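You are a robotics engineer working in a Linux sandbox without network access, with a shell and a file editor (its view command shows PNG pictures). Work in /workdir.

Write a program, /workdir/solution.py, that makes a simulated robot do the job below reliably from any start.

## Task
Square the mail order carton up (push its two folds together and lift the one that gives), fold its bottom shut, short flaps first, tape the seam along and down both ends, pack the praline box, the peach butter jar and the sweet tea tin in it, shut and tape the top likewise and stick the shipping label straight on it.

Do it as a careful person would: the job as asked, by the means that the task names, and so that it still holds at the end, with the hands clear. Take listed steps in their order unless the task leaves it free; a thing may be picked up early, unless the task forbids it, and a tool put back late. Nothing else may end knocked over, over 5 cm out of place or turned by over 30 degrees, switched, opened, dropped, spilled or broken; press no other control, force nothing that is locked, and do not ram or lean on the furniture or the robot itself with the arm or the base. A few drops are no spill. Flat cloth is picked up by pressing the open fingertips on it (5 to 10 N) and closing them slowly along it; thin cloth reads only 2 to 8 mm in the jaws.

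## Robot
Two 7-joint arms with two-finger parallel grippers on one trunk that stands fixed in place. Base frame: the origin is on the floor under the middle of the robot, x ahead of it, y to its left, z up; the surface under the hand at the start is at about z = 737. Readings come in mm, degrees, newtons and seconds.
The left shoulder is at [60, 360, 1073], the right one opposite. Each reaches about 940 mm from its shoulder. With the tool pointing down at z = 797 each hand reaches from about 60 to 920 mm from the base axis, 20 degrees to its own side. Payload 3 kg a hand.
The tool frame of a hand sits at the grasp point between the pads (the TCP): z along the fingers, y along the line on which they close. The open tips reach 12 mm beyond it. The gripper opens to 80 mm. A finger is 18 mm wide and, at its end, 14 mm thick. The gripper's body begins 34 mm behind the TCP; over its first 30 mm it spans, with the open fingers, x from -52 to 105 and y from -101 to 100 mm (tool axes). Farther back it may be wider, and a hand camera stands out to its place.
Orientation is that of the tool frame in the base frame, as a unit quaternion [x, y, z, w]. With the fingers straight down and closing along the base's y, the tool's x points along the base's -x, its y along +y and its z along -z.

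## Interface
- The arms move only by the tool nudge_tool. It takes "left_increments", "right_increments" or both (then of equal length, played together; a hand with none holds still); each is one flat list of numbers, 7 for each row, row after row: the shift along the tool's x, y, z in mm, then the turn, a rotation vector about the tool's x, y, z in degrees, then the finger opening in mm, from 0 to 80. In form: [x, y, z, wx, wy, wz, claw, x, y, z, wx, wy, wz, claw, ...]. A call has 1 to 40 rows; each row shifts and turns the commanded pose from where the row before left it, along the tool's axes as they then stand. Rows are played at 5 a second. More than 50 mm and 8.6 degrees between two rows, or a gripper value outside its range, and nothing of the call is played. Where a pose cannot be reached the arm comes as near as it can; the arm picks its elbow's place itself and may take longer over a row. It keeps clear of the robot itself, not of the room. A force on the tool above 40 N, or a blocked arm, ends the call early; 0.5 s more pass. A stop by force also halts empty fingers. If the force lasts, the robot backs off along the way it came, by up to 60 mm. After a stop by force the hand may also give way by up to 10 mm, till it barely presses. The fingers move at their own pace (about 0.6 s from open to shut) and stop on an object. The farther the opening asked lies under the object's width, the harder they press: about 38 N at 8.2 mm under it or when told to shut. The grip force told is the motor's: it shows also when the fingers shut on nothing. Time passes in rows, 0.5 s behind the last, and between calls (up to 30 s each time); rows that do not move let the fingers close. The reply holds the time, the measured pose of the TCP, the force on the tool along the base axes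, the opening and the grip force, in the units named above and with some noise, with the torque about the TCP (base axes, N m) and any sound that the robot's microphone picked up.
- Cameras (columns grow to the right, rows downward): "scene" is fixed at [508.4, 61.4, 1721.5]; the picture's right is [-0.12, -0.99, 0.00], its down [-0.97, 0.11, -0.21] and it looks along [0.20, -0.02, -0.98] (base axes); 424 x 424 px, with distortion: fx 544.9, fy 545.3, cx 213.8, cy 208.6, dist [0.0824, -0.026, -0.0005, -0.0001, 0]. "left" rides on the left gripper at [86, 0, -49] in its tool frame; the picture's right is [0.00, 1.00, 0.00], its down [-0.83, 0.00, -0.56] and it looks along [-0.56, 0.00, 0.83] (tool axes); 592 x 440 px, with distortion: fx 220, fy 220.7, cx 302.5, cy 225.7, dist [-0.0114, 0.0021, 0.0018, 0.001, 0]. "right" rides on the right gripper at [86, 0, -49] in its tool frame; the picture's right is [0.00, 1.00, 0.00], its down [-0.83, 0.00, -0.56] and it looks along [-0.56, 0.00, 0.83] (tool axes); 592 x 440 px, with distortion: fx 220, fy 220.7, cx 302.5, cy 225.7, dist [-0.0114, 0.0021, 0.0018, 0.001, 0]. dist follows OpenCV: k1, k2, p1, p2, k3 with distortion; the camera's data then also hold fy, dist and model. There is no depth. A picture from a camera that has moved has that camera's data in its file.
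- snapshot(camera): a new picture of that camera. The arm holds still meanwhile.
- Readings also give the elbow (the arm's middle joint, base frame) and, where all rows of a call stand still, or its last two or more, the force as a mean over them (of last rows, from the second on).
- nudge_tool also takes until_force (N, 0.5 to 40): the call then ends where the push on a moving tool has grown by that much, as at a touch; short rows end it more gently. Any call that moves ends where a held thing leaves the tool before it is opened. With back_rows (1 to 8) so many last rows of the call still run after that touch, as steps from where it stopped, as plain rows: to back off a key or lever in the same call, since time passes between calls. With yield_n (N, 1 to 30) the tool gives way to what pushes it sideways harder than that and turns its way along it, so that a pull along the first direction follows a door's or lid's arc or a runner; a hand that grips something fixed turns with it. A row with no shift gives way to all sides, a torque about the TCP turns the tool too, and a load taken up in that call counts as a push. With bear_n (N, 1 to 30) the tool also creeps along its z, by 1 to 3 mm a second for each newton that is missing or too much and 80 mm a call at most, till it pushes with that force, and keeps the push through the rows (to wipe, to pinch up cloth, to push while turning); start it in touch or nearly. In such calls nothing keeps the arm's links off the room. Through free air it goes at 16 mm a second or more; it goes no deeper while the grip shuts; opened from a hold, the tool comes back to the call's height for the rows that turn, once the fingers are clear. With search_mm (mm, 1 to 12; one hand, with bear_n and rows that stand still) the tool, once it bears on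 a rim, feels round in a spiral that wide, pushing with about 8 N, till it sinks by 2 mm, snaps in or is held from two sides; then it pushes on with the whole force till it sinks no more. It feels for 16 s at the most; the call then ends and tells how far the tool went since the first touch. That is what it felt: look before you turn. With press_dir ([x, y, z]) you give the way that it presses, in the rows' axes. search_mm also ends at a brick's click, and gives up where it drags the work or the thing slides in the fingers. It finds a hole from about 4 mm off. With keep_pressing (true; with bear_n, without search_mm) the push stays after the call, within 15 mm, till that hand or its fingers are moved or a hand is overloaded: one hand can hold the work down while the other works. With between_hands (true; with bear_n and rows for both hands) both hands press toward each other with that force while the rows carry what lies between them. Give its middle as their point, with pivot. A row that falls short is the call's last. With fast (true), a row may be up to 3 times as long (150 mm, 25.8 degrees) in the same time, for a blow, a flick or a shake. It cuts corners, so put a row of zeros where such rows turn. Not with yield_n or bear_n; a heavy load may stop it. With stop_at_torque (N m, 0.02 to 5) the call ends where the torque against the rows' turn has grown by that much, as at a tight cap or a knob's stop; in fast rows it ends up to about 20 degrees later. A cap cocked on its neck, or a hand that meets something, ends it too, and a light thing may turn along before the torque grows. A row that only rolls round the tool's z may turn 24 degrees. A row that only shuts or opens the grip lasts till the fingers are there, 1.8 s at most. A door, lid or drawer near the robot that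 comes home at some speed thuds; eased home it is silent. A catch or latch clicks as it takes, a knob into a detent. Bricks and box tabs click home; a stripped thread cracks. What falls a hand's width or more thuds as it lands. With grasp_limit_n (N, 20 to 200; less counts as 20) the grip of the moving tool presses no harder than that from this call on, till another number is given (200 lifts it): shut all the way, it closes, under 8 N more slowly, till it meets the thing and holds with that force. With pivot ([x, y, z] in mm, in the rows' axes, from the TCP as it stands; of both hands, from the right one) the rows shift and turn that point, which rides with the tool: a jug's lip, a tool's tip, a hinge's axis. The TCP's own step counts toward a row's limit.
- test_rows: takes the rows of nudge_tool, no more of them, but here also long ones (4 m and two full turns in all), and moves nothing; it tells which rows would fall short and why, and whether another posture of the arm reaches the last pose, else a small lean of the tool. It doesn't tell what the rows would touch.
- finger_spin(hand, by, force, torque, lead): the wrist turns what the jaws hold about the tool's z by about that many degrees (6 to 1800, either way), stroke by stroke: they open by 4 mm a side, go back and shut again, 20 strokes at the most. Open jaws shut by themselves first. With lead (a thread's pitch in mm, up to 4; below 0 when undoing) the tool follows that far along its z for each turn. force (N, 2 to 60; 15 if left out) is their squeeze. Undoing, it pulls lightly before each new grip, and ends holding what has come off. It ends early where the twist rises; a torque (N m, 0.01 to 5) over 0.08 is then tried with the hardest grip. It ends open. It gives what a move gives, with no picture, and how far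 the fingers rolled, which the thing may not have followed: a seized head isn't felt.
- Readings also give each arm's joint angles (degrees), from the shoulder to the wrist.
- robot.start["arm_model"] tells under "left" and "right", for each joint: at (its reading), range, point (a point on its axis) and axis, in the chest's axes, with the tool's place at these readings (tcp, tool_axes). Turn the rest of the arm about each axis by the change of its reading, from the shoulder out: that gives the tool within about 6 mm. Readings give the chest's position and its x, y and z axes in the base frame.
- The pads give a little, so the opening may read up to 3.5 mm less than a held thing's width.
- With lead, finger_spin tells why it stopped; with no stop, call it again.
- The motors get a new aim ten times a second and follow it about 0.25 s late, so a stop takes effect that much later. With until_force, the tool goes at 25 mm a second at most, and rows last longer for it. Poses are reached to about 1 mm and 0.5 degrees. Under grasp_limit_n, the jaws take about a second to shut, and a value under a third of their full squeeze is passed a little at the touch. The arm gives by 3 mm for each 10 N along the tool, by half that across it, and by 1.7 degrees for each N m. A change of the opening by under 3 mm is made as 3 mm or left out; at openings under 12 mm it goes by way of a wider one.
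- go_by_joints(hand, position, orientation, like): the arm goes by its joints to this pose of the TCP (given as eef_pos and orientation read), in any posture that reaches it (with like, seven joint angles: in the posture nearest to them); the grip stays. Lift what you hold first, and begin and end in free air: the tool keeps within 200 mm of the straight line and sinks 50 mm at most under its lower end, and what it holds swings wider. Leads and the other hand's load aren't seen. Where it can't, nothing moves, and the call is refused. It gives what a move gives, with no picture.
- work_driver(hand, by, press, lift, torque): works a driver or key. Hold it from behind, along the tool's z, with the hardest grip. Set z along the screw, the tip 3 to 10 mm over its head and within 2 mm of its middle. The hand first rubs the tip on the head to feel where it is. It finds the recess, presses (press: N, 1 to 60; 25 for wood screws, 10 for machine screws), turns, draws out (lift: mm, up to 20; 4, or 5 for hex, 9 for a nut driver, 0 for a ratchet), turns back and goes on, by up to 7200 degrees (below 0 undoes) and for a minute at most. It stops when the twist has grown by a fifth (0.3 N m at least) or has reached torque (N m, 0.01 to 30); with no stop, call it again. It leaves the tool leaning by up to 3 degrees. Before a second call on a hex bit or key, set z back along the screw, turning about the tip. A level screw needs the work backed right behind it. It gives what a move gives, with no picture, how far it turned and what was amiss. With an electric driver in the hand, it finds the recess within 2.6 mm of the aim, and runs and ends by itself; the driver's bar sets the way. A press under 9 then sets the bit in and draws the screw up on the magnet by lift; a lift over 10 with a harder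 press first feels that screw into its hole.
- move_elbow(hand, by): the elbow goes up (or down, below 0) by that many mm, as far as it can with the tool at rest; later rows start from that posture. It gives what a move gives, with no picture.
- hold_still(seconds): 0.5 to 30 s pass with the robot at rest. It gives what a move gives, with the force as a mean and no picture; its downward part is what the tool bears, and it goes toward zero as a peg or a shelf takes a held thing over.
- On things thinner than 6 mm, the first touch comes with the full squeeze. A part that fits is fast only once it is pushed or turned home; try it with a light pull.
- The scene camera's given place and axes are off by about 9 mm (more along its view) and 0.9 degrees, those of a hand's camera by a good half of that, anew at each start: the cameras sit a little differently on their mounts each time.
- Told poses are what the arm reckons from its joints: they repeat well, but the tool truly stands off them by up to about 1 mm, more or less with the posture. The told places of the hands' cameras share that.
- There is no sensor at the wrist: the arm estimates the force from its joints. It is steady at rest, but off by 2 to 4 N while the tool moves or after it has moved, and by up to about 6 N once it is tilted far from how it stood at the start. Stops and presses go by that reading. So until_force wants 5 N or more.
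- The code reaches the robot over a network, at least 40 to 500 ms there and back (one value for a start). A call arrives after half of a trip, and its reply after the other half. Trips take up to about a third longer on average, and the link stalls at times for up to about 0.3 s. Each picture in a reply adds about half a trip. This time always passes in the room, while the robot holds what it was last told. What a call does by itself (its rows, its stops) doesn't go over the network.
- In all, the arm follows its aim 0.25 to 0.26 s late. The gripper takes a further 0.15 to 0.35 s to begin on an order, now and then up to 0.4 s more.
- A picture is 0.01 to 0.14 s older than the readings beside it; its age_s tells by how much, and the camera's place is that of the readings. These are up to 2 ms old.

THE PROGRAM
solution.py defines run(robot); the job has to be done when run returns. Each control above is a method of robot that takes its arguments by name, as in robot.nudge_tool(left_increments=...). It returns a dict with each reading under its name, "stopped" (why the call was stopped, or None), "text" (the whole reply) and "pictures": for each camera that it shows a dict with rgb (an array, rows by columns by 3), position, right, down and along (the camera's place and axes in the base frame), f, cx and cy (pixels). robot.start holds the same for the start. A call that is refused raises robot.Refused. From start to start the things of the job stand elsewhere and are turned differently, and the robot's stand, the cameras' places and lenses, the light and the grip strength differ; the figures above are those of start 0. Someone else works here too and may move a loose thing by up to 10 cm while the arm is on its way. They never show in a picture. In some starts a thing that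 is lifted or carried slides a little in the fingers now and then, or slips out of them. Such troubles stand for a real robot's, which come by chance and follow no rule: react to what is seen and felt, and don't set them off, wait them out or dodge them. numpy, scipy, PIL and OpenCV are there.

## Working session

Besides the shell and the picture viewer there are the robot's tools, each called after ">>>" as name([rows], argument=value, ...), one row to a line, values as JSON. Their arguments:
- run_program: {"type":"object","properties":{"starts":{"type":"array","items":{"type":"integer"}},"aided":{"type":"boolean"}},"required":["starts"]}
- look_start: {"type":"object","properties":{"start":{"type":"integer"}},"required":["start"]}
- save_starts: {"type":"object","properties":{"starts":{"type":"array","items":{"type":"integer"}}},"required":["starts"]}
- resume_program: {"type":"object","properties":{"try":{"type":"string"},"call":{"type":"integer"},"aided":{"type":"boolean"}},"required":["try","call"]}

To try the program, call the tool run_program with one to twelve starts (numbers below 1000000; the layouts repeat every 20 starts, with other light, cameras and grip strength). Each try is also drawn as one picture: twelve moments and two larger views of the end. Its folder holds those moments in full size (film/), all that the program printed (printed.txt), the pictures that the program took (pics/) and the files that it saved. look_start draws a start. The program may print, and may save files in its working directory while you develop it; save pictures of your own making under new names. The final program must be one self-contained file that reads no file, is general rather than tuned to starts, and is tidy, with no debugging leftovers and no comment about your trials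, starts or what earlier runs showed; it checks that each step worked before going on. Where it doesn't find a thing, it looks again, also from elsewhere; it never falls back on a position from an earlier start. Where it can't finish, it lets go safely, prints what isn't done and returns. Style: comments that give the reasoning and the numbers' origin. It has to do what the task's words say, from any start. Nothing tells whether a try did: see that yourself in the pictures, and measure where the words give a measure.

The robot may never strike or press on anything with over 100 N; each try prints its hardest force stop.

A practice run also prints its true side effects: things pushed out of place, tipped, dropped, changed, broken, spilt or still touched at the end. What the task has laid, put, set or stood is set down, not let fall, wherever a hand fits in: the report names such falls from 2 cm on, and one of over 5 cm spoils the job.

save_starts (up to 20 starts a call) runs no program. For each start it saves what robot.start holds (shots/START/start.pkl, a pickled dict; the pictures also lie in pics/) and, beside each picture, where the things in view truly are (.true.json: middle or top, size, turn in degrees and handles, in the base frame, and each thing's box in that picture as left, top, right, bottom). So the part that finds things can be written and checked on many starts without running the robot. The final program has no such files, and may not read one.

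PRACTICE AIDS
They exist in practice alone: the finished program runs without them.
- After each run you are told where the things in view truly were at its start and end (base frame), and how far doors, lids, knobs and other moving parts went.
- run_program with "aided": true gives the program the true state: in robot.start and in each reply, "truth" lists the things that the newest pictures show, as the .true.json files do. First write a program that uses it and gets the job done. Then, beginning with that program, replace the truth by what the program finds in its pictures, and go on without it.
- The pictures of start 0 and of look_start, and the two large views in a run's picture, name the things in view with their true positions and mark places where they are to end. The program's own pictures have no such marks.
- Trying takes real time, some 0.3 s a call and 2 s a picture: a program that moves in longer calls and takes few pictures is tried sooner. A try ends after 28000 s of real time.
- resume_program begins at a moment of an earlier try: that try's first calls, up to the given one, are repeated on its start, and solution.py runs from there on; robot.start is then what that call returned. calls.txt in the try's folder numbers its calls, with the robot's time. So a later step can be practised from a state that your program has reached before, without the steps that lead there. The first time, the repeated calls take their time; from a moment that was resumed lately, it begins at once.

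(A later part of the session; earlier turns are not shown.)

```bash
cd /workdir && sed -n 1,400p prog/40_job.py
```

```text
# ======================================================================================
# The job
# ======================================================================================

TABLE_HEIGHT = 737                      # as told; the survey measures it
ROLLER = np.array([142.3, -50.8, 29.0])     # the gun's roller, in the middle of the tape

# The gun is held at the front end of its handle, near its centre of mass, or it would droop.
GUN_GRIP = Pose(np.array([-33.0, -17.0, 23.0]), axes(-UP * cos(15) + heading(0) * sin(15), heading(180)), 44)


def gun_at(place, x, z, dip):
    """The right hand's pose with the roller's axle at (x, z) over the place's x axis. The gun
    stands upright; its nose points away from the robot, dipped by that angle."""
    nose = place.ex * cos(dip) - UP * sin(dip)
    R = np.column_stack([nose, np.cross(-place.ey, nose), -place.ey])
    return Pose(place(x, 0, z) - R @ (ROLLER - GUN_GRIP.p), R @ GUN_GRIP.R)


class Job:
    def __init__(self, robot):
        self.arms = Arms(robot)
        self.move = self.arms.move
        self.praline, self.jar, self.tin = self.goods = praline_box(), butter_jar(), tea_tin()
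        self.gun, self.label = tape_gun(), label_on_feeder()
        self.on_table = [self.label, self.gun, *self.goods]
        self.table_z = TABLE_HEIGHT
        self.views = []                 # the survey's pictures
        self.flat = self.edge = self.spot = self.tube = self.box = None
        self.gun_home = None
        self.taken_from = {}            # for each hand, the pose at which it took what it carries

    # ---------------------------------------------------------------------------------
    # Looking
    # ---------------------------------------------------------------------------------

    def survey(self):
        """Look at the table from five sides, calibrate the cameras and find everything."""
        for shift in (0, 100, -100):
            for azimuth, slant, distance in ((180, 25, 430), (205, 52, 340), (140, 35, 300), (45, 38, 290), (90, 15, 320)):
                self.views += self.arms.look({h: viewpoint(h, np.array([665, h * 240 - 60 + shift, TABLE_HEIGHT + 20]),
                                                           azimuth, slant, distance) for h in BOTH})
            views = self.views = self.views[-10:]
            mounts = calibrate(views, TABLE_HEIGHT)
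            if mounts is None:
                continue
            self.arms.mounts = mounts
            self.table_z = np.mean([thing.shape.find(views, TABLE_HEIGHT + 3, free_height=True)[0].origin[2]
                                    for thing in (self.label, self.gun)])
            self.flat, flat_support = FLAT_CARTON.find(views, self.table_z)
            self.edge, edge_support = TABLE_EDGE.find(views, self.table_z)
            if all([self.spot_thing(thing, views) for thing in self.on_table]) and flat_support > 0.25 and edge_support > 0.4:
                return
        raise Trouble("not everything could be found on the table")

    def spot_thing(self, thing, views, near=None):
        place, support = thing.shape.find(views, self.table_z, near)
        if support > thing.least_support:
            if thing.place is not None and thing in self.goods:     # keep the same one of its like sides ahead
                period = {self.praline: 180, self.tin: 90, self.jar: 1e-3}[thing]
                place = Place(place.origin, thing.place.yaw + wrap(place.yaw - thing.place.yaw, period))
            thing.place = place
        return support > thing.least_support

    def seek(self, thing):
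        """Find a thing that is no longer where it was, from further and further away."""
        hand = LEFT if thing.place.origin[1] > self.spot.origin[1] else RIGHT
        target = np.minimum(thing.place.origin, [700, np.inf, np.inf])
        for distance in (400, 500):
            views = [view for azimuth in (170, 130, 90) for view in self.arms.look({hand: viewpoint(hand, target, azimuth, 30, distance)})]
            if self.spot_thing(thing, views):
                return
        raise Trouble(f"the {thing.name} cannot be found")

    def watching(self, hand, azimuth=105):
        """The pose from which a hand looks at the carton; it is clear of every flap."""
        place, height = (self.box, self.box.hinge - 30) if self.box else (self.spot, 100)
        return viewpoint(hand, place(0, 0, height), azimuth, 42, 360)

    def parked(self, hand):
        return self.watching(hand).moved(hand * 90 * self.spot.ey - 50 * self.spot.ex)

    def see_box(self, expected=None, hands=BOTH):
        """Measure the carton's place and its flaps' angles, which should be about as expected."""
        guess = self.box if expected is None else Carton(self.box, self.box.hinge, expected, self.box.corner)
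        views = []
        for azimuth, reach, leeway in ((105, 20, 28), (150, 48, 90)):
            views += self.arms.look({hand: self.watching(hand, azimuth) for hand in hands})
            box, support = guess.fitted(views, reach, leeway)
            if support > 0.25:
                self.box = box
                return box
        raise Trouble("the carton cannot be made out")

    def see_tube(self, hands):
        target = self.tube(-40, -20, 50)
        views = self.arms.look({hand: viewpoint(hand, target, 135, 48, 380) for hand in hands})
        self.tube, support = self.tube.fitted(views)
        return support

    def back_off(self):
        """Put back what is carried, let go of the rest and draw both hands out of the way."""
        for hand in (RIGHT, LEFT):
            self.arms.resync()
            origin = self.taken_from.pop(hand, None)
            if origin and hand in self.arms.held:
                self.move({hand: [self.over(self.arms.aim[hand]), self.over(origin), origin.raised(30)]}, 16, 5)
                self.put_down(hand, origin)
            pose = self.arms.aim[hand]
            self.arms.release(hand, min(80, self.arms.pose(hand).opening + 14))
            if pose.p[2] < self.table_z + 300:
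                clear = self.arms.aim[hand].backed(38)
                self.move({hand: [clear, clear.raised(max(0, self.table_z + 320 - clear.p[2]))]}, 16)
        self.move({hand: self.parked(hand) for hand in BOTH})

    # ---------------------------------------------------------------------------------
    # Picking things up
    # ---------------------------------------------------------------------------------

    def obstacles(self, but, for_packing=False):
        """The blocks that the hands must miss: now, or once the carton stands ready for packing."""
        solids = [solid for thing in self.on_table if thing is not but for solid in thing.solids()]
        carton = Carton(self.box or self.spot, UPRIGHT, SPREAD) if for_packing else self.box or self.tube
        if carton:
            points = carton.local(carton.figure().points)
            solids.append(block(*zip(points.min(0), points.max(0))).posed(carton.origin, carton.R))
        return solids

    def grasps(self, good, for_packing):
        """Grasps in a good's own frame. For packing it is held by its very top, since the palm
        is wider than the carton and stays above the rim. The low praline box only gets down to
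        the floor when it is held off-centre and hangs at a slant."""
        height = good.size[2]
        if good is self.praline:
            styles = [(-25, 0, 25)] + ([] if for_packing else [(x, d, p) for x in (0, -20, 20, -35, 35) for d in (8, -5) for p in (0, 20, -20)])
        else:
            styles = [(0, 4, 0)] if for_packing else [(0, d, p) for d in (8, 0) for p in (0, 14, -14, 28, -28, 42, -42)]
        for yaw in range(0, 360, {self.praline: 180, self.tin: 90, self.jar: 30}[good]):
            x = heading(yaw)
            for offset, depth, pitch in styles:
                yield Pose(offset * x + (height - depth) * UP, axes(-UP * cos(pitch) + x * sin(pitch), x), 62)

    @staticmethod
    def ease(hand, pose, solids):
        """The least margin of a pose: clear of the solids, within reach, and with the camera
        inside the last joint's range, 163 degrees either way from pointing outward and back."""
        arm = pose.backed(210).p - SHOULDER * [1, hand, 1]
        camera = wrap(hand * np.degrees(np.arctan2(pose.R[1, 0], pose.R[0, 0]) - np.arctan2(arm[1], arm[0])) - 125)
        margin = min(reach_left(hand, pose), 163 - abs(camera)) / 2
        return min(margin, clearance(hand_points(pose), solids)) if margin > 0 else margin

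    def good_grasps(self, good, place, for_packing, margin=1.5):
        """The feasible (hand, grasp) pairs for a good at this place; easy, deep and upright ones first."""
        solids = self.obstacles(good, for_packing)
        rated = [(min(ease, 12) - 4 * grasp.R[2, 2] - 0.3 * grasp.p[2] - 0.05 * np.linalg.norm(grasp.p[:2]), hand, grasp)
                 for hand in BOTH if hand * self.spot.local(place.origin)[1] > -160 for grasp in self.grasps(good, for_packing)
                 if (ease := self.ease(hand, place.pose(grasp), solids)) > margin]
        return [(hand, grasp) for _, hand, grasp in sorted(rated, key=lambda r: -r[0])]

    def over(self, pose):
        """The pose at travelling height, above the carton's flaps."""
        return pose.raised(self.table_z + (300 if self.box else 220) - pose.p[2])

    def take(self, thing, choose, width, squeeze):
        """Grip a thing; choose() gives the hand and the grasp for it where it now is. Someone may
        move it while the hand is on its way, so it is looked at twice on the way down."""
        for _ in range(6):
            hand, grasp = choose()
            pose = thing.place.pose(grasp)
            self.move({hand: [self.over(self.arms.aim[hand]), self.over(pose)]}, 48)
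            for height in (120, 35):
                self.move({hand: pose.raised(height)}, 20)
                found = self.spot_thing(thing, self.arms.look({hand: []}), thing.place)
                planned, pose = pose, thing.place.pose(grasp)
                if not found or np.linalg.norm(pose.p - planned.p) > 8:
                    break
            else:
                if not self.move({hand: [pose.raised(30), pose]}, 5, until_force=10) and self.arms.grip(hand, squeeze, width - 6, width + 6):
                    self.taken_from[hand] = pose.opened(0)
                    return hand, grasp
                self.arms.release(hand, grasp.opening)
            self.move({hand: self.over(planned)}, 25)
            if not self.spot_thing(thing, self.arms.look({hand: []}), thing.place):
                self.seek(thing)
        raise Trouble(f"the {thing.name} cannot be gripped")

    def put_down(self, hand, pose):
        """Lower what the hand holds until it stands, about at this pose, and let go."""
        self.move({hand: pose.raised(-1).opened(0)}, 4, until_force=10)
        self.arms.release(hand, self.arms.held[hand] + 14)
        self.taken_from.pop(hand, None)
        self.move({hand: self.arms.aim[hand].raised(40)}, 10)

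    # ---------------------------------------------------------------------------------
    # Making room
    # ---------------------------------------------------------------------------------

    def make_room(self):
        """Choose where the carton is worked on, and set aside the goods that are in the way.

        The spot is at the table's edge, where both arms reach its far end. The hands need
        165 mm to its left before they are above the feeder, and 250 mm to its right."""
        fixed = np.vstack([solid.skin() for thing in (self.label, self.gun) for solid in thing.solids()])
        room = [block((-200, x), ys, (-500, 500)) for x, ys in ((200, (-110, 110)), (115, (-290, 200)), (-10, (-370, 232)))]

        def drawback(spot):
            return (abs(spot.origin[1] - 0.4 * self.flat.origin[1]) + 3 * abs(spot.yaw - self.edge.yaw)
                    - 5 * min(0, clearance(spot.local(fixed), room)) - 5 * min(0, reach_left(RIGHT, gun_at(spot, 130, 200, 86)) - 22))

        self.spot = min((self.edge.shifted(105, y, yaw) for y in steps(-600, 600, 5) for yaw in (0, -3, -6, -9)), key=drawback)
        self.clear_spot()

    def check_room(self):
        """See whether any goods have been moved, and if so into the hands' way."""
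        views = self.arms.look({hand: viewpoint(hand, self.spot(0, hand * 290, 30), 150, 22, 380) for hand in BOTH})
        for good in self.goods:
            if good in self.on_table and not self.spot_thing(good, views, good.place):
                self.seek(good)
        self.clear_spot(-4)

    def clear_spot(self, margin=0):
        swept = [(self.spot, (-140, 200), (-130, 135), 0),      # the carton while it is turned
                 (self.spot, (-145, 100), (-292, 200), 48),     # the palms beside it
                 (self.spot, (-66, -18), (-372, 234), 48),      # the cameras
                 (self.gun.place, (-85, 10), (-128, 94), 0)]    # the palm over the gun
        if not self.box:
            swept.append((self.spot, (-140, 115), (-280, 135), 0))      # the carton while it is squared
        for fraction in () if self.tube else steps(0, 1, 0.34):         # the flat carton and the hands on it
            place = self.flat.toward(self.spot.shifted(-17, -70), fraction)
            swept += [(place, (-122, 122), (-172, 172), 0), (place, (-55, 5), (-200, 200), 0), (place, (-130, 80), (-200, 200), 48)]
        zones = [block(xs, ys, (lowest or -100, 500)).posed(place.origin, place.R) for place, xs, ys, lowest in swept]
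        for good in (self.tin, self.jar, self.praline):
            if good in self.on_table and not (self.out_of_the_way(good, good.place, zones, margin)
                                              and self.good_grasps(good, good.place, True, 5 + margin / 2)):
                self.set_aside(good, zones)

    @staticmethod
    def out_of_the_way(good, place, solids, margin):
        return clearance(good.solids(place)[0].skin(), solids) > margin

    def free_places(self, good, zones):
        """Places on bare table from which a good can be packed later, the nearest first."""
        others = self.obstacles(good)
        bare = [view.tint(wood) for view in self.views]
        length, width, _ = good.size / 2 + 12
        places = [Place(self.spot(x, y, 0), good.place.yaw + spun)
                  for x in steps(-65, 160, 15) for y in steps(-600, 600, 15)
                  for spun in (0, 30, -30, 60, -60)]
        for place in sorted(places, key=lambda p: np.linalg.norm(p.origin - good.place.origin) + abs(p.yaw - good.place.yaw)):
            if any(solid.gap(place.origin[None]) < 25 for solid in zones + others):
                continue
            foot = place.origin + patch(-length, length, -width, width, 0) @ place.R.T
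            shown = sum(view.sample(mask, foot) for view, mask in zip(self.views, bare)) > 1.5
            under_it = abs(good.place.local(foot))[:, :2] < good.size[:2] / 2 + 15
            if (np.mean(shown | under_it.all(1)) > 0.97 and self.edge.local(foot)[:, 0].min() > 0
                    and self.out_of_the_way(good, place, zones, 5) and self.out_of_the_way(good, place, others, 22)
                    and self.good_grasps(good, place, True, 12)):
                yield place

    def set_aside(self, good, zones):
        goal, solids = None, self.obstacles(good)

        def choose():
            nonlocal goal
            grasps = self.good_grasps(good, good.place, False)
            for goal in self.free_places(good, zones):
                for hand, grasp in grasps:
                    start, end = good.place.pose(grasp), goal.pose(grasp)
                    if self.ease(hand, end, solids) > 2 and self.arms.reaches(hand, [self.over(start), start, end]):
                        return hand, grasp
            raise Trouble(f"there is no room for the {good.name}")

        hand, grasp = self.take(good, choose, 47, 20)
        start, end = good.place.pose(grasp).opened(0), goal.pose(grasp).opened(0)
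        way = [Place(good.place.origin + f * (goal.origin - good.place.origin) + 15 * UP, good.place.yaw + f * (goal.yaw - good.place.yaw))
               for f in steps(0.1, 1, 0.1)]
        free = all(clearance(np.vstack([good.solids(place)[0].skin(), hand_points(place.pose(grasp))]), solids) > 4 for place in way)
        lift = 20 if free else 95
        self.move({hand: [start.raised(lift), end.raised(lift), end.raised(12)]}, 20, 5)
        self.put_down(hand, end)
        good.place = goal
        self.move({hand: end.raised(120).opened(62)})
        if not self.spot_thing(good, self.arms.look({hand: []}), goal):
            self.seek(good)
        self.move({hand: [self.over(self.arms.aim[hand]), self.parked(hand)]})

    # ---------------------------------------------------------------------------------
    # Squaring the carton up
    # ---------------------------------------------------------------------------------

    @staticmethod
    def at_folds(poses, lean=5):
        """Paths for both hands that hold the tube by its folds, from (place, angle, squeeze)."""
        left, right = [], []
        for place, angle, squeeze in poses:
            left.append(tip_at(place(-25, 100 - squeeze, 3.5), leaning(place, LEFT, lean), 24, -1))
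            right.append(tip_at(place(-25, squeeze - 100 - 140 * cos(angle), 3 + 140 * sin(angle)),
                                leaning(place, RIGHT, np.interp(angle, [20, 52], [lean, -10])), 24, -1))
        return {LEFT: left, RIGHT: right}

    def open_carton(self):
        """Draw the flat carton to the table's edge, so that its lower flap sticks out 32 mm and can
        be pinched later. Then push the two folds together and lift the right one, which swings up
        about the end of the long wall that lies on the table.

        Fingers that lean over the carton keep it flat, and the hands clear of its neighbours;
        fingers that lean away from it open it."""
        place, goal = self.flat.shifted(0, 70), self.spot.shifted(-17, 0)
        apart = {hand: path[0] for hand, path in self.at_folds([(place, 2, -10)], -20).items()}
        views = self.arms.look({hand: pose.raised(140) for hand, pose in apart.items()})
        if np.linalg.norm(FLAT_CARTON.find(views, self.table_z, self.flat)[0].origin - self.flat.origin) > 8:
            raise Trouble("the flat carton has been moved")
        self.move({hand: pose.raised(12) for hand, pose in apart.items()}, 16)
        self.arms.settle(BOTH)
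        self.move(apart, 5)
        if max(self.arms.lag(hand)[2] for hand in BOTH) > 5:
            raise Trouble("the fingers do not get down beside the flat carton")
        self.move(self.at_folds([(place, 2, 5)], -20), 4)
        self.move(self.at_folds([(place.toward(goal, f), 2, 5) for f in steps(0, 1, 0.1)], -20), 8)
        self.move(self.at_folds([(goal, 2, -4)], -20), 4)
        self.move(self.at_folds([(goal, 2, -4)]), spin=5)
        self.move(self.at_folds([(goal, 2, 12)]), 3)
        # The arms give about 1 mm for 1.8 N: the squeeze goes from 22 N to 6 N as the tube opens.
        self.move(self.at_folds([(goal, a, np.interp(a, [15, 27, 39, 50], [12, 9, 6, 4])) for a in np.r_[steps(2, 16, 1.2), steps(18, 52, 2.6)]]))
        self.move(self.at_folds([(goal, a, (a - 28) / 6) for a in steps(52, 28, 3.4)]))
        self.move(self.at_folds([(goal, 28, -12)]), 3)
        self.move({hand: self.arms.aim[hand].moved(hand * 10 * goal.ey + 160 * UP) for hand in BOTH})
        self.tube = Tube(goal, 24)
        if self.see_tube(BOTH) < 0.2 or self.tube.angle < 14:
            raise Trouble("the carton did not open")

    def square_carton(self):
        """Hold the lower flap and push the right wall up. Creases spring back by about 45 degrees,
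        so the wall is taken well past upright and held there."""
        self.check_room()
        self.see_tube(BOTH)
        tube = self.tube
        pinch = Pose(tube(-106, 0, 2), axes(tube.ex, -tube.ey), 26)
        below = leaning(tube, RIGHT, 0)

        def at_wall(angle, away=0):
            if angle < 90:      # under the fold
                return tip_at(tube(0, -103 - away - 140 * cos(angle), 140 * sin(angle) - 14 - away), below, 24, -1)
            return tip_at(tube(0, -100 - 125 * cos(angle) - 3.5 * sin(angle), 3.5 + 125 * sin(angle) - 3.5 * cos(angle)), below, 24, -1)

        start = at_wall(tube.angle, 11)
        self.move({LEFT: [Pose(tube(-190, 100, 150), axes(tube.ex - UP - 0.5 * tube.ey, UP), 26), pinch.backed(38)],
                   RIGHT: [start.raised(200), start.raised(60)]})
        self.move({LEFT: pinch, RIGHT: start}, 10)
        if not self.arms.grip(LEFT, 30, 1.5, 6):
            raise Trouble("the carton's flap is not in the fingers")
        angle, furthest = tube.angle - 4, 134
        for _ in range(5):
            self.move({RIGHT: [at_wall(a) for a in steps(angle, furthest, 3.5)]})
            self.arms.wait(8)
            angle = 68
            self.move({RIGHT: [at_wall(a) for a in steps(furthest, angle, 7)] + [at_wall(angle).raised(120)]})
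            self.tube = Tube(tube, 86)
            if self.see_tube([RIGHT]) > 0.2 and self.tube.angle > 86.5:
                return
            furthest = min(furthest + 1 + 0.8 * (90 - self.tube.angle), 152)
            self.move({RIGHT: [at_wall(angle).raised(120)]})
        raise Trouble("the carton does not stay square")

    def stand_carton_up(self):
        """Take the tube by its upper flap, let it swing under the hand and stand it on the spot,
        bottom up, the seam pointing away from the robot."""
        tube, spot = self.tube, self.spot
        self.arms.release(LEFT, 30)
        upper = Pose(tube(-108, -2 * HALF_WIDTH * cos(tube.angle), SKIN + 2 * HALF_WIDTH), axes(tube.ex, tube.ey), 30)
        self.move({LEFT: [self.arms.aim[LEFT].backed(38), upper.backed(42)._replace(R=axes(tube.ex, UP)), upper.backed(42)],
                   RIGHT: self.parked(RIGHT).moved(-60 * spot.ey)})
        self.move({LEFT: upper}, 15)
        if not self.arms.grip(LEFT, 30, 1.5, 6):
            raise Trouble("the carton's flap is not in the fingers")
        down = Pose(spot(9, HALF_WIDTH, BOTTOM_UP + 57), axes(-UP, -spot.ex), 0)
        self.move({LEFT: [upper.raised(60).opened(0), down.raised(70)]}, 20, 6)
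        self.arms.wait(1)
        self.move({LEFT: down.raised(5)}, 6)
        self.move({LEFT: down}, 2)
        self.arms.release(LEFT, 20)
        self.move({LEFT: down.raised(80).opened(20)}, 20)
        self.box = Carton(spot, BOTTOM_UP)
        self.see_box()

    # ---------------------------------------------------------------------------------
    # Folding the flaps
    # ---------------------------------------------------------------------------------

    def nearer_hand(self):
        return LEFT if self.box(HALF_LENGTH, 0, 0)[1] > 0 else RIGHT

    def crease_short_flap(self, hand, which, aside, orientation):
        """Fold a short flap a little past flat by its edge; it then rests at about 50 degrees."""
        flap, start = self.box.flap(which, aside), self.box.angles[which]

        def pressing(angle):
            R = turn(self.box.ey, -np.interp(angle, [0, 50], [8, 0]) if which == FAR else 0) @ orientation
```

```bash
cd /workdir && sed -n 400,760p prog/40_job.py; cat prog/dev.py
```

```text
            R = turn(self.box.ey, -np.interp(angle, [0, 50], [8, 0]) if which == FAR else 0) @ orientation
            return tip_at(flap.by_edge(angle), R, 0, -np.sign(R[2, 0]))

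        self.move({hand: [pressing(start).raised(90), pressing(start).raised(15)]})
        self.move({hand: pressing(start)}, 4)
        self.move({hand: [pressing(a) for a in steps(start, 100, 3.5)]})
        self.arms.wait(2)
        self.move({hand: [pressing(a) for a in (80, 65, 50)] + [pressing(48).raised(25)]}, 10)
        self.move({hand: pressing(48).raised(70)})

    def fold_bottom(self):
        """The empty carton is too light to be pushed sideways, so its flaps are steered by their
        edges from above, or held in a pinch."""
        hand = self.nearer_hand()
        for which in (NEAR, FAR):
            for _ in range(3):
                # The palm goes between the long flaps; the lean lifts the camera over one of them.
                self.crease_short_flap(hand, which, -hand * 28, leaning(self.box.shifted(0, 0, -hand * 8), hand, 25, camera=-1))
                if self.see_box([50 if w == which else a for w, a in self.box.angles.items()]).angles[which] > 35:
                    break
            else:
                raise Trouble(f"the {which} bottom flap does not fold")
        box, other = self.box, -hand

        def pinching(angle, x=-94):
            return Pose(box.flap(other, x).point(angle, 38), axes(box.ex, box.flap(other).along(angle)))

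        def on_short_flaps(y, height):
            return tip_at(box(0, hand * y, box.hinge + height), leaning(box.shifted(0, 0, -hand * 5), hand, 19, camera=-1), 80, -1)

        def on_long_flap(which, angle):
            overlap = np.interp(angle, [20, 60, 90], [5, 3, 4])
            # While the second flap still stands, the palm has to lie along it.
            R = axes(-UP, -box.ex) if which == hand else leaning(box.shifted(0, 0, -hand * 18), hand, 0, camera=-1)
            return tip_at(box.flap(which).point(angle, FLAP, SKIN * sin(angle)) - overlap * UP, R)

        # One hand holds both short flaps down until the other has rolled a long flap over them.
        start = box.angles[other]
        self.move({other: [Pose(box(-180, other * 200, box.hinge + 80), axes(0.7 * box.ex - UP + 0.5 * other * box.ey, UP), 36),
                           pinching(start, -150)],
                   hand: on_short_flaps(-10, 130)})
        self.move({other: pinching(start), hand: on_short_flaps(-10, 60)}, 12)
        if not self.arms.grip(other, 30, 1.5, 6):
            raise Trouble("the long bottom flap is not in the fingers")
        self.move({hand: on_short_flaps(-10, -3)}, 5)
        self.move({other: [pinching(a) for a in steps(start, 42, 5)]})
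        self.move({hand: [on_short_flaps(-5, 15), on_short_flaps(5, 55), on_short_flaps(5, 90).opened(0)]}, 8)
        self.move({other: [pinching(46), pinching(50)]})
        self.move({hand: [on_long_flap(other, 49).raised(45), on_long_flap(other, 49).raised(10)]})
        self.move({hand: on_long_flap(other, 49)}, 3)
        self.arms.release(other, 12)
        self.move({other: pinching(50, -150)}, 10)
        self.move({other: pinching(0, -190)})
        for which, start in ((other, 49), (hand, box.angles[hand])):
            if which == hand:
                self.move({hand: on_long_flap(which, start).raised(25)}, 20)
                self.move({hand: on_long_flap(which, start)}, 4)
            self.move({hand: [on_long_flap(which, a) for a in steps(start, 90, 4)]})
            self.arms.wait(3)
            self.move({hand: [on_long_flap(which, a) for a in (80, 70, 60, 50)] + [on_long_flap(which, 48).raised(45)]}, 12)
        self.move({other: Pose(box(-180, other * 200, box.hinge + 110), axes(0.7 * box.ex - UP + 0.5 * other * box.ey, UP), 80),
                   hand: self.arms.aim[hand].raised(60)})
        self.check_folded()

    def check_folded(self):
        angles = self.see_box((80, 80, 46, 46)).angles
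        if min(angles[LEFT], angles[RIGHT]) < 28 or min(angles[NEAR], angles[FAR]) < 55:
            raise Trouble("the flaps do not lie in their order")

    def spread_top(self):
        """Bend the long flaps and the near one outward, to let the palm down to the rim."""
        box = self.box

        def long_flaps(angles, lift=0):
            paths = {}
            for hand in BOTH:
                R = leaning(box, hand, 15)
                paths[hand] = [tip_at(box.flap(hand).from_inside(a, R[:, 2], -2 * FINGER_HALF * R[:, 0]), R, 30, 1).raised(lift) for a in angles]
            return paths

        start = 10 + max(0, box.angles[LEFT], box.angles[RIGHT])
        self.move(long_flaps([start], 60))
        self.move(long_flaps([start]), 20)
        self.move(long_flaps(steps(start, -120, 7)))
        self.arms.wait(3)
        self.move(long_flaps((-90, -70, -50)), 10)
        self.move(long_flaps([-50], 90))
        box = self.see_box((0, 0, -66, -66))

        def near_flap(angle):
            point = box.flap(NEAR, -30).from_inside(angle, -UP, 28 * box.ex) + 14 * box.ex
            return tip_at(point, leaning(box, RIGHT, 15), 0, 1)

        start = box.angles[NEAR] + 12
        self.move({LEFT: [self.on_rim(25).raised(110), self.on_rim(25).raised(18)], RIGHT: [near_flap(start).raised(70), near_flap(start)]}, 25)
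        self.arms.press(LEFT, self.on_rim(25), 15)
        self.move({RIGHT: [near_flap(a) for a in steps(start, -105, 6)]})
        self.arms.wait(3)
        self.move({RIGHT: [near_flap(a) for a in (-85, -63, -42)] + [near_flap(-42).raised(90)]})
        self.move({LEFT: self.on_rim(25).raised(130)})
        angles = self.see_box(SPREAD).angles
        if max(angles[NEAR], angles[LEFT], angles[RIGHT]) > -35:
            raise Trouble("the top flaps do not stay spread")

    def on_rim(self, x):
        """The left hand on the left wall's rim, to pin the carton while a flap is pushed."""
        return tip_at(self.box(x, 75, self.box.top + 7), leaning(self.box, LEFT, 13), 80, 1)

    def fold_top(self):
        box = self.see_box()

        def near_flap(angle):
            return box.flap(NEAR, -25).from_outside(angle, leaning(box, RIGHT, 15, np.interp(angle, [0, 90], [20, 0])))

        start = box.angles[NEAR]
        outside = near_flap(start).moved(-35 * box.ex)
        self.move({LEFT: [self.on_rim(42).raised(110), self.on_rim(42).raised(18)], RIGHT: [outside.raised(120), outside]}, 25)
        self.arms.press(LEFT, self.on_rim(42), 14)
        self.move({RIGHT: [near_flap(a) for a in steps(start, 70, 6)]})
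        self.move({LEFT: [self.on_rim(42).raised(60), self.on_rim(42).moved(130 * UP + 80 * box.ey)]})
        self.move({RIGHT: [near_flap(a) for a in (80, 90, 100, 108)]})
        self.arms.wait(3)
        self.move({RIGHT: [near_flap(a) for a in (90, 70, 50, 35)] + [near_flap(35).raised(80)]})
        self.see_box((42, 0, -60, -60))
        hand = self.nearer_hand()
        self.crease_short_flap(hand, FAR, hand * 15, leaning(self.box, hand, 12))
        box = self.see_box((42, 50, -60, -60))

        def long_flap(hand, angle):
            return box.flap(hand, -hand * 55).from_outside(angle, leaning(box, hand, 35))

        on_short_flaps = tip_at(box(-5, -25, box.hinge), leaning(box, RIGHT, 25), 80, 1)
        self.move({RIGHT: [on_short_flaps.raised(130), on_short_flaps.raised(75)], LEFT: self.parked(LEFT)})
        self.move({RIGHT: on_short_flaps.raised(-6)}, 8)
        for hand in BOTH:
            if hand == RIGHT:
                self.move({RIGHT: on_short_flaps.raised(70)}, 20)
            start = box.angles[hand] - 20
            outside = long_flap(hand, start).moved(hand * 35 * box.ey)
            self.move({hand: [outside.raised(80), outside, long_flap(hand, start)]}, 25)
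            self.move({hand: [long_flap(hand, a) for a in steps(start, 92, 6)] + [long_flap(hand, 90).raised(-6)]})
        self.arms.wait(3)
        self.move({hand: [long_flap(hand, a) for a in (75, 60, 45, 30)] + [long_flap(hand, 30).raised(80)] for hand in BOTH})
        self.check_folded()

    # ---------------------------------------------------------------------------------
    # Taping
    # ---------------------------------------------------------------------------------

    def astride_seam(self):
        """The left hand with a finger on each long flap, pitched back to leave room for the gun."""
        box = self.box
        return tip_at(box(-72, 0, box.top), axes(-UP * cos(50) + box.ex * sin(50), UP), None, -1)

    def hold_shut(self):
        """Press both long flaps down with the left hand. The fingers come down outside the flaps'
        edges, for an edge sticks to a pad and then drags the carton aside."""
        box, holding = self.box, self.astride_seam()
        wide = np.clip(2 * (HALF_WIDTH + 10 - FLAP * sin(min(box.angles[LEFT], box.angles[RIGHT]))), 64, 80)
        self.move({LEFT: [Pose(box(-60, 30, box.top + 140), axes(-UP + 0.4 * box.ex - 0.2 * box.ey, box.ey), wide), holding.raised(75)]})
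        self.move({LEFT: holding.raised(12)}, 6)
        self.move({LEFT: holding.raised(5).opened(52)}, 2)
        self.arms.press(LEFT, holding, 8)
        box = self.see_box((90, 90, 90, 90), [RIGHT])
        if abs(box.local(holding.p)[1]) > 8:
            raise Trouble("the fingers are not astride the seam")

    def tape(self):
        self.hold_shut()
        box, holding = self.box, self.arms.aim[LEFT]
        self.take(self.gun, lambda: (RIGHT, GUN_GRIP), 22, 200)
        self.gun_home = self.gun_home or self.gun.place
        start, home = (place.pose(GUN_GRIP).opened(0) for place in (self.gun.place, self.gun_home))
        self.move({RIGHT: start.raised(30), LEFT: holding}, 5)
        ready = Pose(box(20, -290, box.top + 110), home.R)
        self.move({RIGHT: [start.raised(90), ready]}, 20)
        self.lay_tape()
        self.move({RIGHT: [ready, home.raised(90)]}, 40, 6)
        self.move({RIGHT: home.raised(20)}, 16)
        self.put_down(RIGHT, home)
        self.gun.place, self.gun_home = self.gun_home, None
        self.move({RIGHT: self.over(home).opened(80)})
        self.check_tape()

    def check_tape(self):
        box, hand = self.box, self.nearer_hand()
        self.arms.look({hand: [self.watching(hand), Pose(box(175, hand * 100, box.top + 60), leaning(box, hand, 10, 32), 0)],
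                        -hand: [self.watching(-hand), viewpoint(-hand, box(-60, 0, box.top), 150, 45, 260)]})
        self.move({hand: self.watching(hand) for hand in BOTH})

    def lay_tape(self):
        box, end = self.box, HALF_LENGTH + SKIN
        roller = (ROLLER - GUN_GRIP.p) @ GUN_GRIP.R

        def gun(x, z, dip):
            nose = box.ex * cos(dip) - UP * sin(dip)
            R = np.column_stack([nose, np.cross(-box.ey, nose), -box.ey]) @ GUN_GRIP.R
            return Pose(box(x, 0, box.top + z) - R @ roller, R)

        self.move({RIGHT: [gun(end + 20, 60, 60).moved(-150 * box.ey), gun(end - 10, 30, 86)]}, 40, 6)
        self.arms.settle([])
        self.gun_views = [self.arms.picture(hand) for hand in BOTH]
        self.move({RIGHT: [gun(end + 26, 26, 86), gun(end + 24, -50, 86)]}, 10)
        for gap in range(14, -4, -2):
            self.move({RIGHT: gun(end + gap, -50, 86)}, 3)
            if "rip" in self.arms.heard:
                break
        far = end + gap
        self.move({RIGHT: [gun(far - d, z, dip) for z, d, dip in ((-48, 2.5, 86), (-40, 4, 85), (-5, 8, 81))]}, 3)
        self.move({RIGHT: [gun(far + 6, -2, 86), gun(far + 8, 6, 88), gun(end + 8, 14, 90), gun(end - 6, 14, 94), gun(end - 6, 9, 94)]}, 3)
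        self.move({RIGHT: gun(17, 8, 94)}, 5)
        beside = tip_at(box(-20, 58, box.top), leaning(box, LEFT, 35), 80, 1)
        held = self.arms.aim[LEFT]
        self.move({LEFT: [held.raised(40), held.moved(70 * UP + 120 * box.ey),
                          Pose(box(-70, 130, box.top + 70), axes(-UP + 0.4 * box.ex - 0.5 * box.ey, box.ey), 80),
                          beside.raised(40), beside.raised(8)]}, 25)
        self.arms.press(LEFT, beside, 9)
        self.move({RIGHT: gun(-98, 8, 94)}, 5)
        self.move({RIGHT: [gun(-end - 16 * sin(a), 16 * cos(a), 94 - 0.95 * a) for a in steps(0, 90, 15)] + [gun(-end - 18, -15, 6)]}, 10, 4)
        for gap in range(16, 2, -2):
            self.move({RIGHT: gun(-end - gap, -15, 6)}, 3)
            if "rip" in self.arms.heard:
                break
        near = -end - gap
        self.move({RIGHT: [gun(near + 1, -25, 6), gun(near + 1, -45, 6)]}, 4)
        self.move({RIGHT: gun(near - 5, -45, 6)}, 3)
        for dip in (30, 38, 45, 50, 55, 60, 65):
            self.move({RIGHT: gun(near - 3 - max(0, 26 * cos(116 - dip) - 12), -45, dip)}, 40, 2)
            if "snap" in self.arms.heard:
                break
        self.move({RIGHT: gun(-end - 50, -50, dip)}, 4)
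        self.move({RIGHT: [gun(-end - 50, 60, dip), gun(-end, 80, dip).moved(-250 * box.ey)], LEFT: beside.raised(120)})

    # ---------------------------------------------------------------------------------
    # Turning the carton over, packing, labelling
    # ---------------------------------------------------------------------------------

    def turn_over(self):
        """Between the fingertips of both hands, in two quarter turns with a rest on its end wall."""
        self.check_room()
        box = self.box

        def holding(*poses):
            paths = {hand: [] for hand in BOTH}
            for (x, gap, z, angle), hand in itertools.product(poses, BOTH):
                tilt = 13 * cos(angle)
                R = turn(box.ey, angle) @ turn(box.ex, hand * tilt) @ axes(-hand * box.ey, -UP)
                paths[hand].append(tip_at(box(x, hand * (HALF_WIDTH + SKIN + gap + FINGER_HALF * abs(sin(tilt))), z), R, 40))
            return paths

        self.move({hand: Pose(box(-60, hand * 130, 240), leaning(box, hand, 45), 40) for hand in BOTH})
        self.move(holding((-60, 25, 190, 0), (-60, 12, 152, 0)))
        self.move(holding((-60, -7, 152, 0)), 3)
        self.move(holding((-60, -7, 190, 0)), 12)
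        self.move(holding(*[(a - 60, -7, 190 + min(1.1 * a, 47), a) for a in steps(0, 75, 15)]), 20)
        self.move(holding((32, -7, 220, 90), (32, -7, 175, 90)), 15)
        self.move(holding((32, -7, 164, 90)), 3)
        self.move(holding((32, 6, 164, 90), (-35, 6, 146, 90)), 10)
        self.move(holding((-35, -7, 146, 90)), 3)
        self.move(holding((-35, -7, 178, 90), *[(0.8 * a - 107, -7, 190, a) for a in steps(105, 180, 15)], (37, -7, 103, 180)), 20)
        self.move(holding((37, -7, 91, 180)), 3)
        self.move(holding((37, 10, 91, 180)), 5)
        self.move({hand: [Pose(box(0, hand * 130, 150), axes(-UP - 3 * hand * box.ey, UP), 30),
                          Pose(box(0, hand * 150, 260), axes(-UP - 0.7 * hand * box.ey, -box.ex))] for hand in BOTH})
        self.box = Carton(box, UPRIGHT)
        self.see_box()

    def packing_pose(self, good, hand):
        box = self.box
        if good is self.praline:
            return Pose(box(36, 0, 72), axes(-UP, -box.ex))
        side = LEFT if good is self.tin else RIGHT
        height = 4 * SKIN + (good.size[2] - 4) * cos(13) + 26 * sin(13)
        return Pose(box(-43, side * 33, height), axes(-UP * cos(13) - box.ex * sin(13), hand * box.ey))

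    def pack_good(self, good):
        def choose():
            for hand, grasp in self.good_grasps(good, good.place, True):
                pose = good.place.pose(grasp)
                if self.arms.reaches(hand, [self.over(pose), pose]):
                    return hand, grasp
            raise Trouble(f"the {good.name} is out of reach")

        hand, grasp = self.take(good, choose, 47, 20)
        start, end = good.place.pose(grasp).opened(0), self.packing_pose(good, hand)
        self.move({hand: [start.raised(40), start.raised(160), start.raised(160)._replace(R=leaning(self.box, hand, 0)), end.raised(155)],
                   -hand: self.parked(-hand)}, 25)
        self.move({hand: end.raised(30)}, 15)
        self.put_down(hand, end.raised(1))
        self.on_table.remove(good)
        self.move({hand: end.raised(170).opened(80)})
        self.arms.look({hand: []})
        self.see_box()

    def pack(self):
        for good in self.goods:
            if good in self.on_table:
                self.pack_good(good)

    def stick_label(self):
        grasp = Pose(np.array([-46.0, 0.0, 84.0]), axes(heading(0) * cos(35) - UP * sin(35), heading(90)), 40)
        for _ in range(4):
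            before = self.label.place
            views = self.arms.look({LEFT: [self.parked(LEFT), viewpoint(LEFT, before(-20, 0, 75), 150, 50, 230)]})
            if not self.spot_thing(self.label, views, before):
                self.seek(self.label)
            elif np.linalg.norm(self.label.place.origin - before.origin) < 8:
                break
        place = self.label.place
        pinch = place.pose(grasp)
        self.move({LEFT: [pinch.moved(80 * UP - 40 * place.ex), pinch.moved(-40 * place.ex)]})
        self.move({LEFT: pinch}, 5)
        self.arms.grip(LEFT, 200, -1, 2)
        peeled = pinch.moved(66 * UP - 88 * place.ex).opened(0)
        self.move({LEFT: peeled}, 4)
        box = self.box
        R = axes(box.ex * cos(50) - UP * sin(50), box.ey)

        def laying(angle):
            return Pose(box(52 - 78 * cos(angle) - 28 * cos(50), -33, box.top + 78 * sin(angle) + 28 * sin(50)), R)

        self.move({LEFT: [peeled.raised(90), laying(59).raised(27)], RIGHT: self.parked(RIGHT).moved(-80 * box.ey)}, 20)
        self.label_views = self.arms.look({RIGHT: viewpoint(RIGHT, box(20, -33, box.top + 50), 80, 60, 270)}) + [self.arms.picture(LEFT)]
        self.move({LEFT: laying(59)}, 5)
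        self.move({LEFT: [laying(a) for a in steps(59, 1, 5)]})
        self.arms.release(LEFT, 14)
        self.move({LEFT: laying(1).backed(25)}, 3)

        def pressing(x):
            return tip_at(box(x, -33, box.top - 4), leaning(box, LEFT, 0))

        self.move({LEFT: pressing(0).raised(60), RIGHT: self.parked(RIGHT).moved(-80 * box.ey)})
        self.move({LEFT: pressing(39).raised(20)})
        self.move({LEFT: [pressing(x).raised(h) for x in (39, 13, -13, -39) for h in (16, 4, 0, 0, 0, 16)]}, 9)
        self.move({LEFT: pressing(0).raised(100)})
        self.see_box()


STEPS = (("find the things", "survey"),
         ("make room for the carton", "make_room"),
         ("open the carton", "open_carton"),
         ("square it up", "square_carton"),
         ("stand it up", "stand_carton_up"),
         ("fold its bottom shut", "fold_bottom"),
         ("tape the bottom", "tape"),
         ("turn it over", "turn_over"),
         ("spread the top flaps", "spread_top"),
         ("pack the goods", "pack"),
         ("fold the top shut", "fold_top"),
         ("tape the top", "tape"),
         ("stick the label on", "stick_label"))


# ---------------------------------------------------------------- development only
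import pickle, traceback, base64, zlib, time
SGN=1; LOG=open('log.txt','w')
def log(*a):
    print(*[np.round(x,1).tolist() if isinstance(x,(np.ndarray,float)) else x for x in a],file=LOG,flush=True)
class Spy:
    def __init__(s,robot,n):
        s.r=robot; s.start=robot.start; s.Refused=robot.Refused; s.n=n; s.truth={}; s.hist=[]; s.job=None; s.last={}; s.npic=0; s.take(robot.start)
    def take(s,r):
        s.now={t['name'].replace('mail order carton ','').replace('mail order ',''):t for t in r.get('truth',[])}; s.truth.update(s.now)
    def state(s):
        T=s.now; g=lambda k:('%.0f'%T[k]['now'] if k in T else '?')
        if not T: return ''
        o='w%s'%g('left wall')
        for e in('bottom','top'): o+=' %s[%s]'%(e[0],' '.join(g(f'{w} {e} flap') for w in('left','right','front','back')))
        if 'inside' in T: o+=' in%s y%.0f'%(np.int_(T['inside']['top']).tolist(),T['inside']['yaw'])
        return o
    def events(s,r,where):
        # in-hand slides and things that move by themselves
        if 'left_eef_pos' not in r: return
        for k,t in s.now.items():
            if not any(x in k for x in('praline','jar','tin','gun','feeder','shipping')): continue
            c=np.array(t['centre']); key=k,0
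            for h in BOTH:
                n=NAME[h]; p=np.array(r[n+'_eef_pos'])
                if r[n+'_grip_force']>8 and np.linalg.norm(c-p)<70: c=(c-p)@Rotation.from_quat(r[n+'_orientation']).as_matrix(); key=k,h; break
            old=s.last.get(k)
            if old and old[0]==key:
                if np.linalg.norm(c-old[1])<(4 if 'ship' not in k else 30): continue
                log('!!',s.n,where,k,'in hand' if key[1] else 'moved',c-old[1],'tilt',t.get('tilt'))
            s.last[k]=key,c
    def __getattr__(s,name):
        def f(**k):
            r=getattr(s.r,name)(**k); s.n+=1; s.take(r)
            st=[x for x in traceback.extract_stack()[:-1] if hasattr(Job,x.name)]
            where=f'{st[-1].name}:{st[-1].lineno}' if st else ''
            if name=='snapshot': s.npic+=1
            elif name=='test_rows':
                if any('fall short' in x for x in r): log(f'#{s.n}',where,r['text'][:200])
            else:
                o=f"#{s.n} {where} {name[:2]} t{r['time_s']:.0f} "
                for h in BOTH:
                    n=NAME[h]; o+=f"{n[0]}{np.int_(np.round(np.array(r[n+'_eef_pos'])-s.job.arms.aim[h].p)).tolist()}F{np.int_(np.round(r[n+'_contact_force'])).tolist()}w{r[n+'_grip_width']:.0f} "
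                ex={k[:28]:str(v)[:110] for k,v in r.items() if not(k.startswith(('left_','right_','chest','stopped in')) or 'joints allow' in k or k in('stops so far','text','time_s','truth','pictures','arm_model')) and v}
                log((o+s.state()).replace(', ',','),ex or '')
            s.events(r,where)
            s.hist.append((s.n,where,name,{k:v for k,v in r.items() if k!='pictures'}))
            return r
        return f
def run(robot):
    first,n0,state=pickle.loads(zlib.decompress(base64.b64decode(RESUME))) if RESUME else (0,0,None)
    spy=Spy(robot,n0); job=spy.job=Job(spy); shots=[]; fits=[]; stages={}
    def pk(p): return None if p is None else (type(p).__name__,{k:v for k,v in vars(p).items()})
    def unpk(d):
        if d is None: return None
        p=object.__new__(globals()[d[0]]); vars(p).update(d[1]); return p
    things=('praline','jar','tin','gun','label'); places=('flat','edge','spot','tube','box','gun_home')
    if state:
        job.table_z=state['z']; job.arms.mounts=state['mounts']
        for k in places: setattr(job,k,unpk(state.get(k)))
        for k in things: getattr(job,k).place=unpk(state[k])
        job.on_table=[getattr(job,k) for k in state['on']]
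    pic=Arms.picture
    def picture(s,hand):
        v=pic(s,hand); v.index=len(shots)
        if not MOCK: shots.append(dict(hand=hand,tool=tuple(v.tool),mount=s.mounts[hand],call=spy.n,truth=spy.now,pic=dict(position=v.told_position,right=v.told_axes[:,0],down=v.told_axes[:,1],along=v.told_axes[:,2],f=v.focal[0],fy=v.focal[1],cx=v.middle[0],cy=v.middle[1],dist=v.dist)))
        return v
    Arms.picture=picture
    def truth_of(views):
        T={}
        for v in views: T.update(shots[v.index]['truth'])
        return T
    def wrapfit(cls,name):
        old=getattr(cls,name)
        def f(s,views,*a,**k):
            t=time.time(); p,sup=old(s,views,*a,**k); T=truth_of(views); o=''
            if cls is Carton:
                o=f"c{p.corner:.0f} {[round(x) for x in p.angles.values()]}"
                if 'inside' in T:
                    w=next((T[k]['now'] for k in('left wall','right wall') if k in T),90); mid=np.array(T['inside']['top'])+np.sign(cos(T['inside']['yaw']))*SGN*71.7*cos(w)*p.ex; e=p.local(mid)[:2]; o+=f" err{np.round(e,1).tolist()} {wrap(T['inside']['yaw']-p.yaw,180):.1f}"
                    spy.now=T; o+=' '+spy.state()
                    if CHEAT and (np.linalg.norm(e)>4 or sup<.25):
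                        p=Carton(Place([*mid[:2],p.origin[2]],wrap(T['inside']['yaw'],180)),s.hinge,s.angles.values()); o+=f' CHEAT s{sup:.2f}'; sup=1
            elif cls is Tube:
                o=f"a{p.angle:.1f}"
                if 'carton' in T: o+=f" err{np.round(p.local(np.array(T['carton']['centre']))[:2],1).tolist()} {wrap(T['carton']['yaw']+90-p.yaw):.1f} wall {T.get('left wall',T.get('right wall',{})).get('now')}"
            nm=cls.__name__ if cls is not Shape else next((k for k in things if getattr(job,k).shape is s),'shape')
            if nm in things:
                t_=next((v for k_,v in T.items() if getattr(job,nm).name in k_),None)
                if t_: o=f"err{np.round(p.local(np.array(t_['centre']))[:2],1).tolist()} {wrap(t_['yaw']-p.yaw,90):.1f} tilt{t_['tilt']}"
            log('  FIT',nm,[v.index for v in views],p.origin,float(p.yaw),f's{sup:.2f}',o,f'{time.time()-t:.1f}s')
            fits.append(dict(kind=nm,views=[v.index for v in views],guess=pk(s) if cls is not Shape else None,args=[pk(x) if isinstance(x,Place) else x for x in a],got=pk(p),sup=sup,stage=stage))
            return p,sup
        setattr(cls,name,f)
    if MOCK: MOCK(globals(),job)
    else: wrapfit(Carton,'fitted'); wrapfit(Tube,'fitted'); wrapfit(Shape,'find')
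    def save(key):
        stages[key]=(stage,spy.n,dict(z=job.table_z,mounts=job.arms.mounts,on=[k for k in things if getattr(job,k) in job.on_table],**{k:pk(getattr(job,k)) for k in places},**{k:pk(getattr(job,k).place) for k in things}))
        pickle.dump(dict(stages=stages),open('dev.pkl','wb'))
    try:
        for stage in range(first,min(LAST+1,len(STEPS))):
            save(stage)
            log('== STAGE',stage,STEPS[stage][1],'call',spy.n)
            try: getattr(job,STEPS[stage][1])()
            except Slipped as e:
                log('== SLIP',[f'{x.name}:{x.lineno}' for x in traceback.extract_tb(e.__traceback__)][1:]); save(100+stage); job.back_off()
                if stage not in(1,9): job.seek(job.gun)
                job.check_room(); getattr(job,STEPS[stage][1])()
        log('== DONE')
    except Exception as e:
        log('== FAILED',repr(e)[:200],[f'{x.name}:{x.lineno}' for x in traceback.extract_tb(e.__traceback__)][1:])
        if not MOCK:
            for h in BOTH: job.arms.picture(h)
    pickle.dump(dict(hist=spy.hist,shots=shots,fits=fits,stages=stages,mounts=job.arms.mounts),open('dev.pkl','wb'))
```

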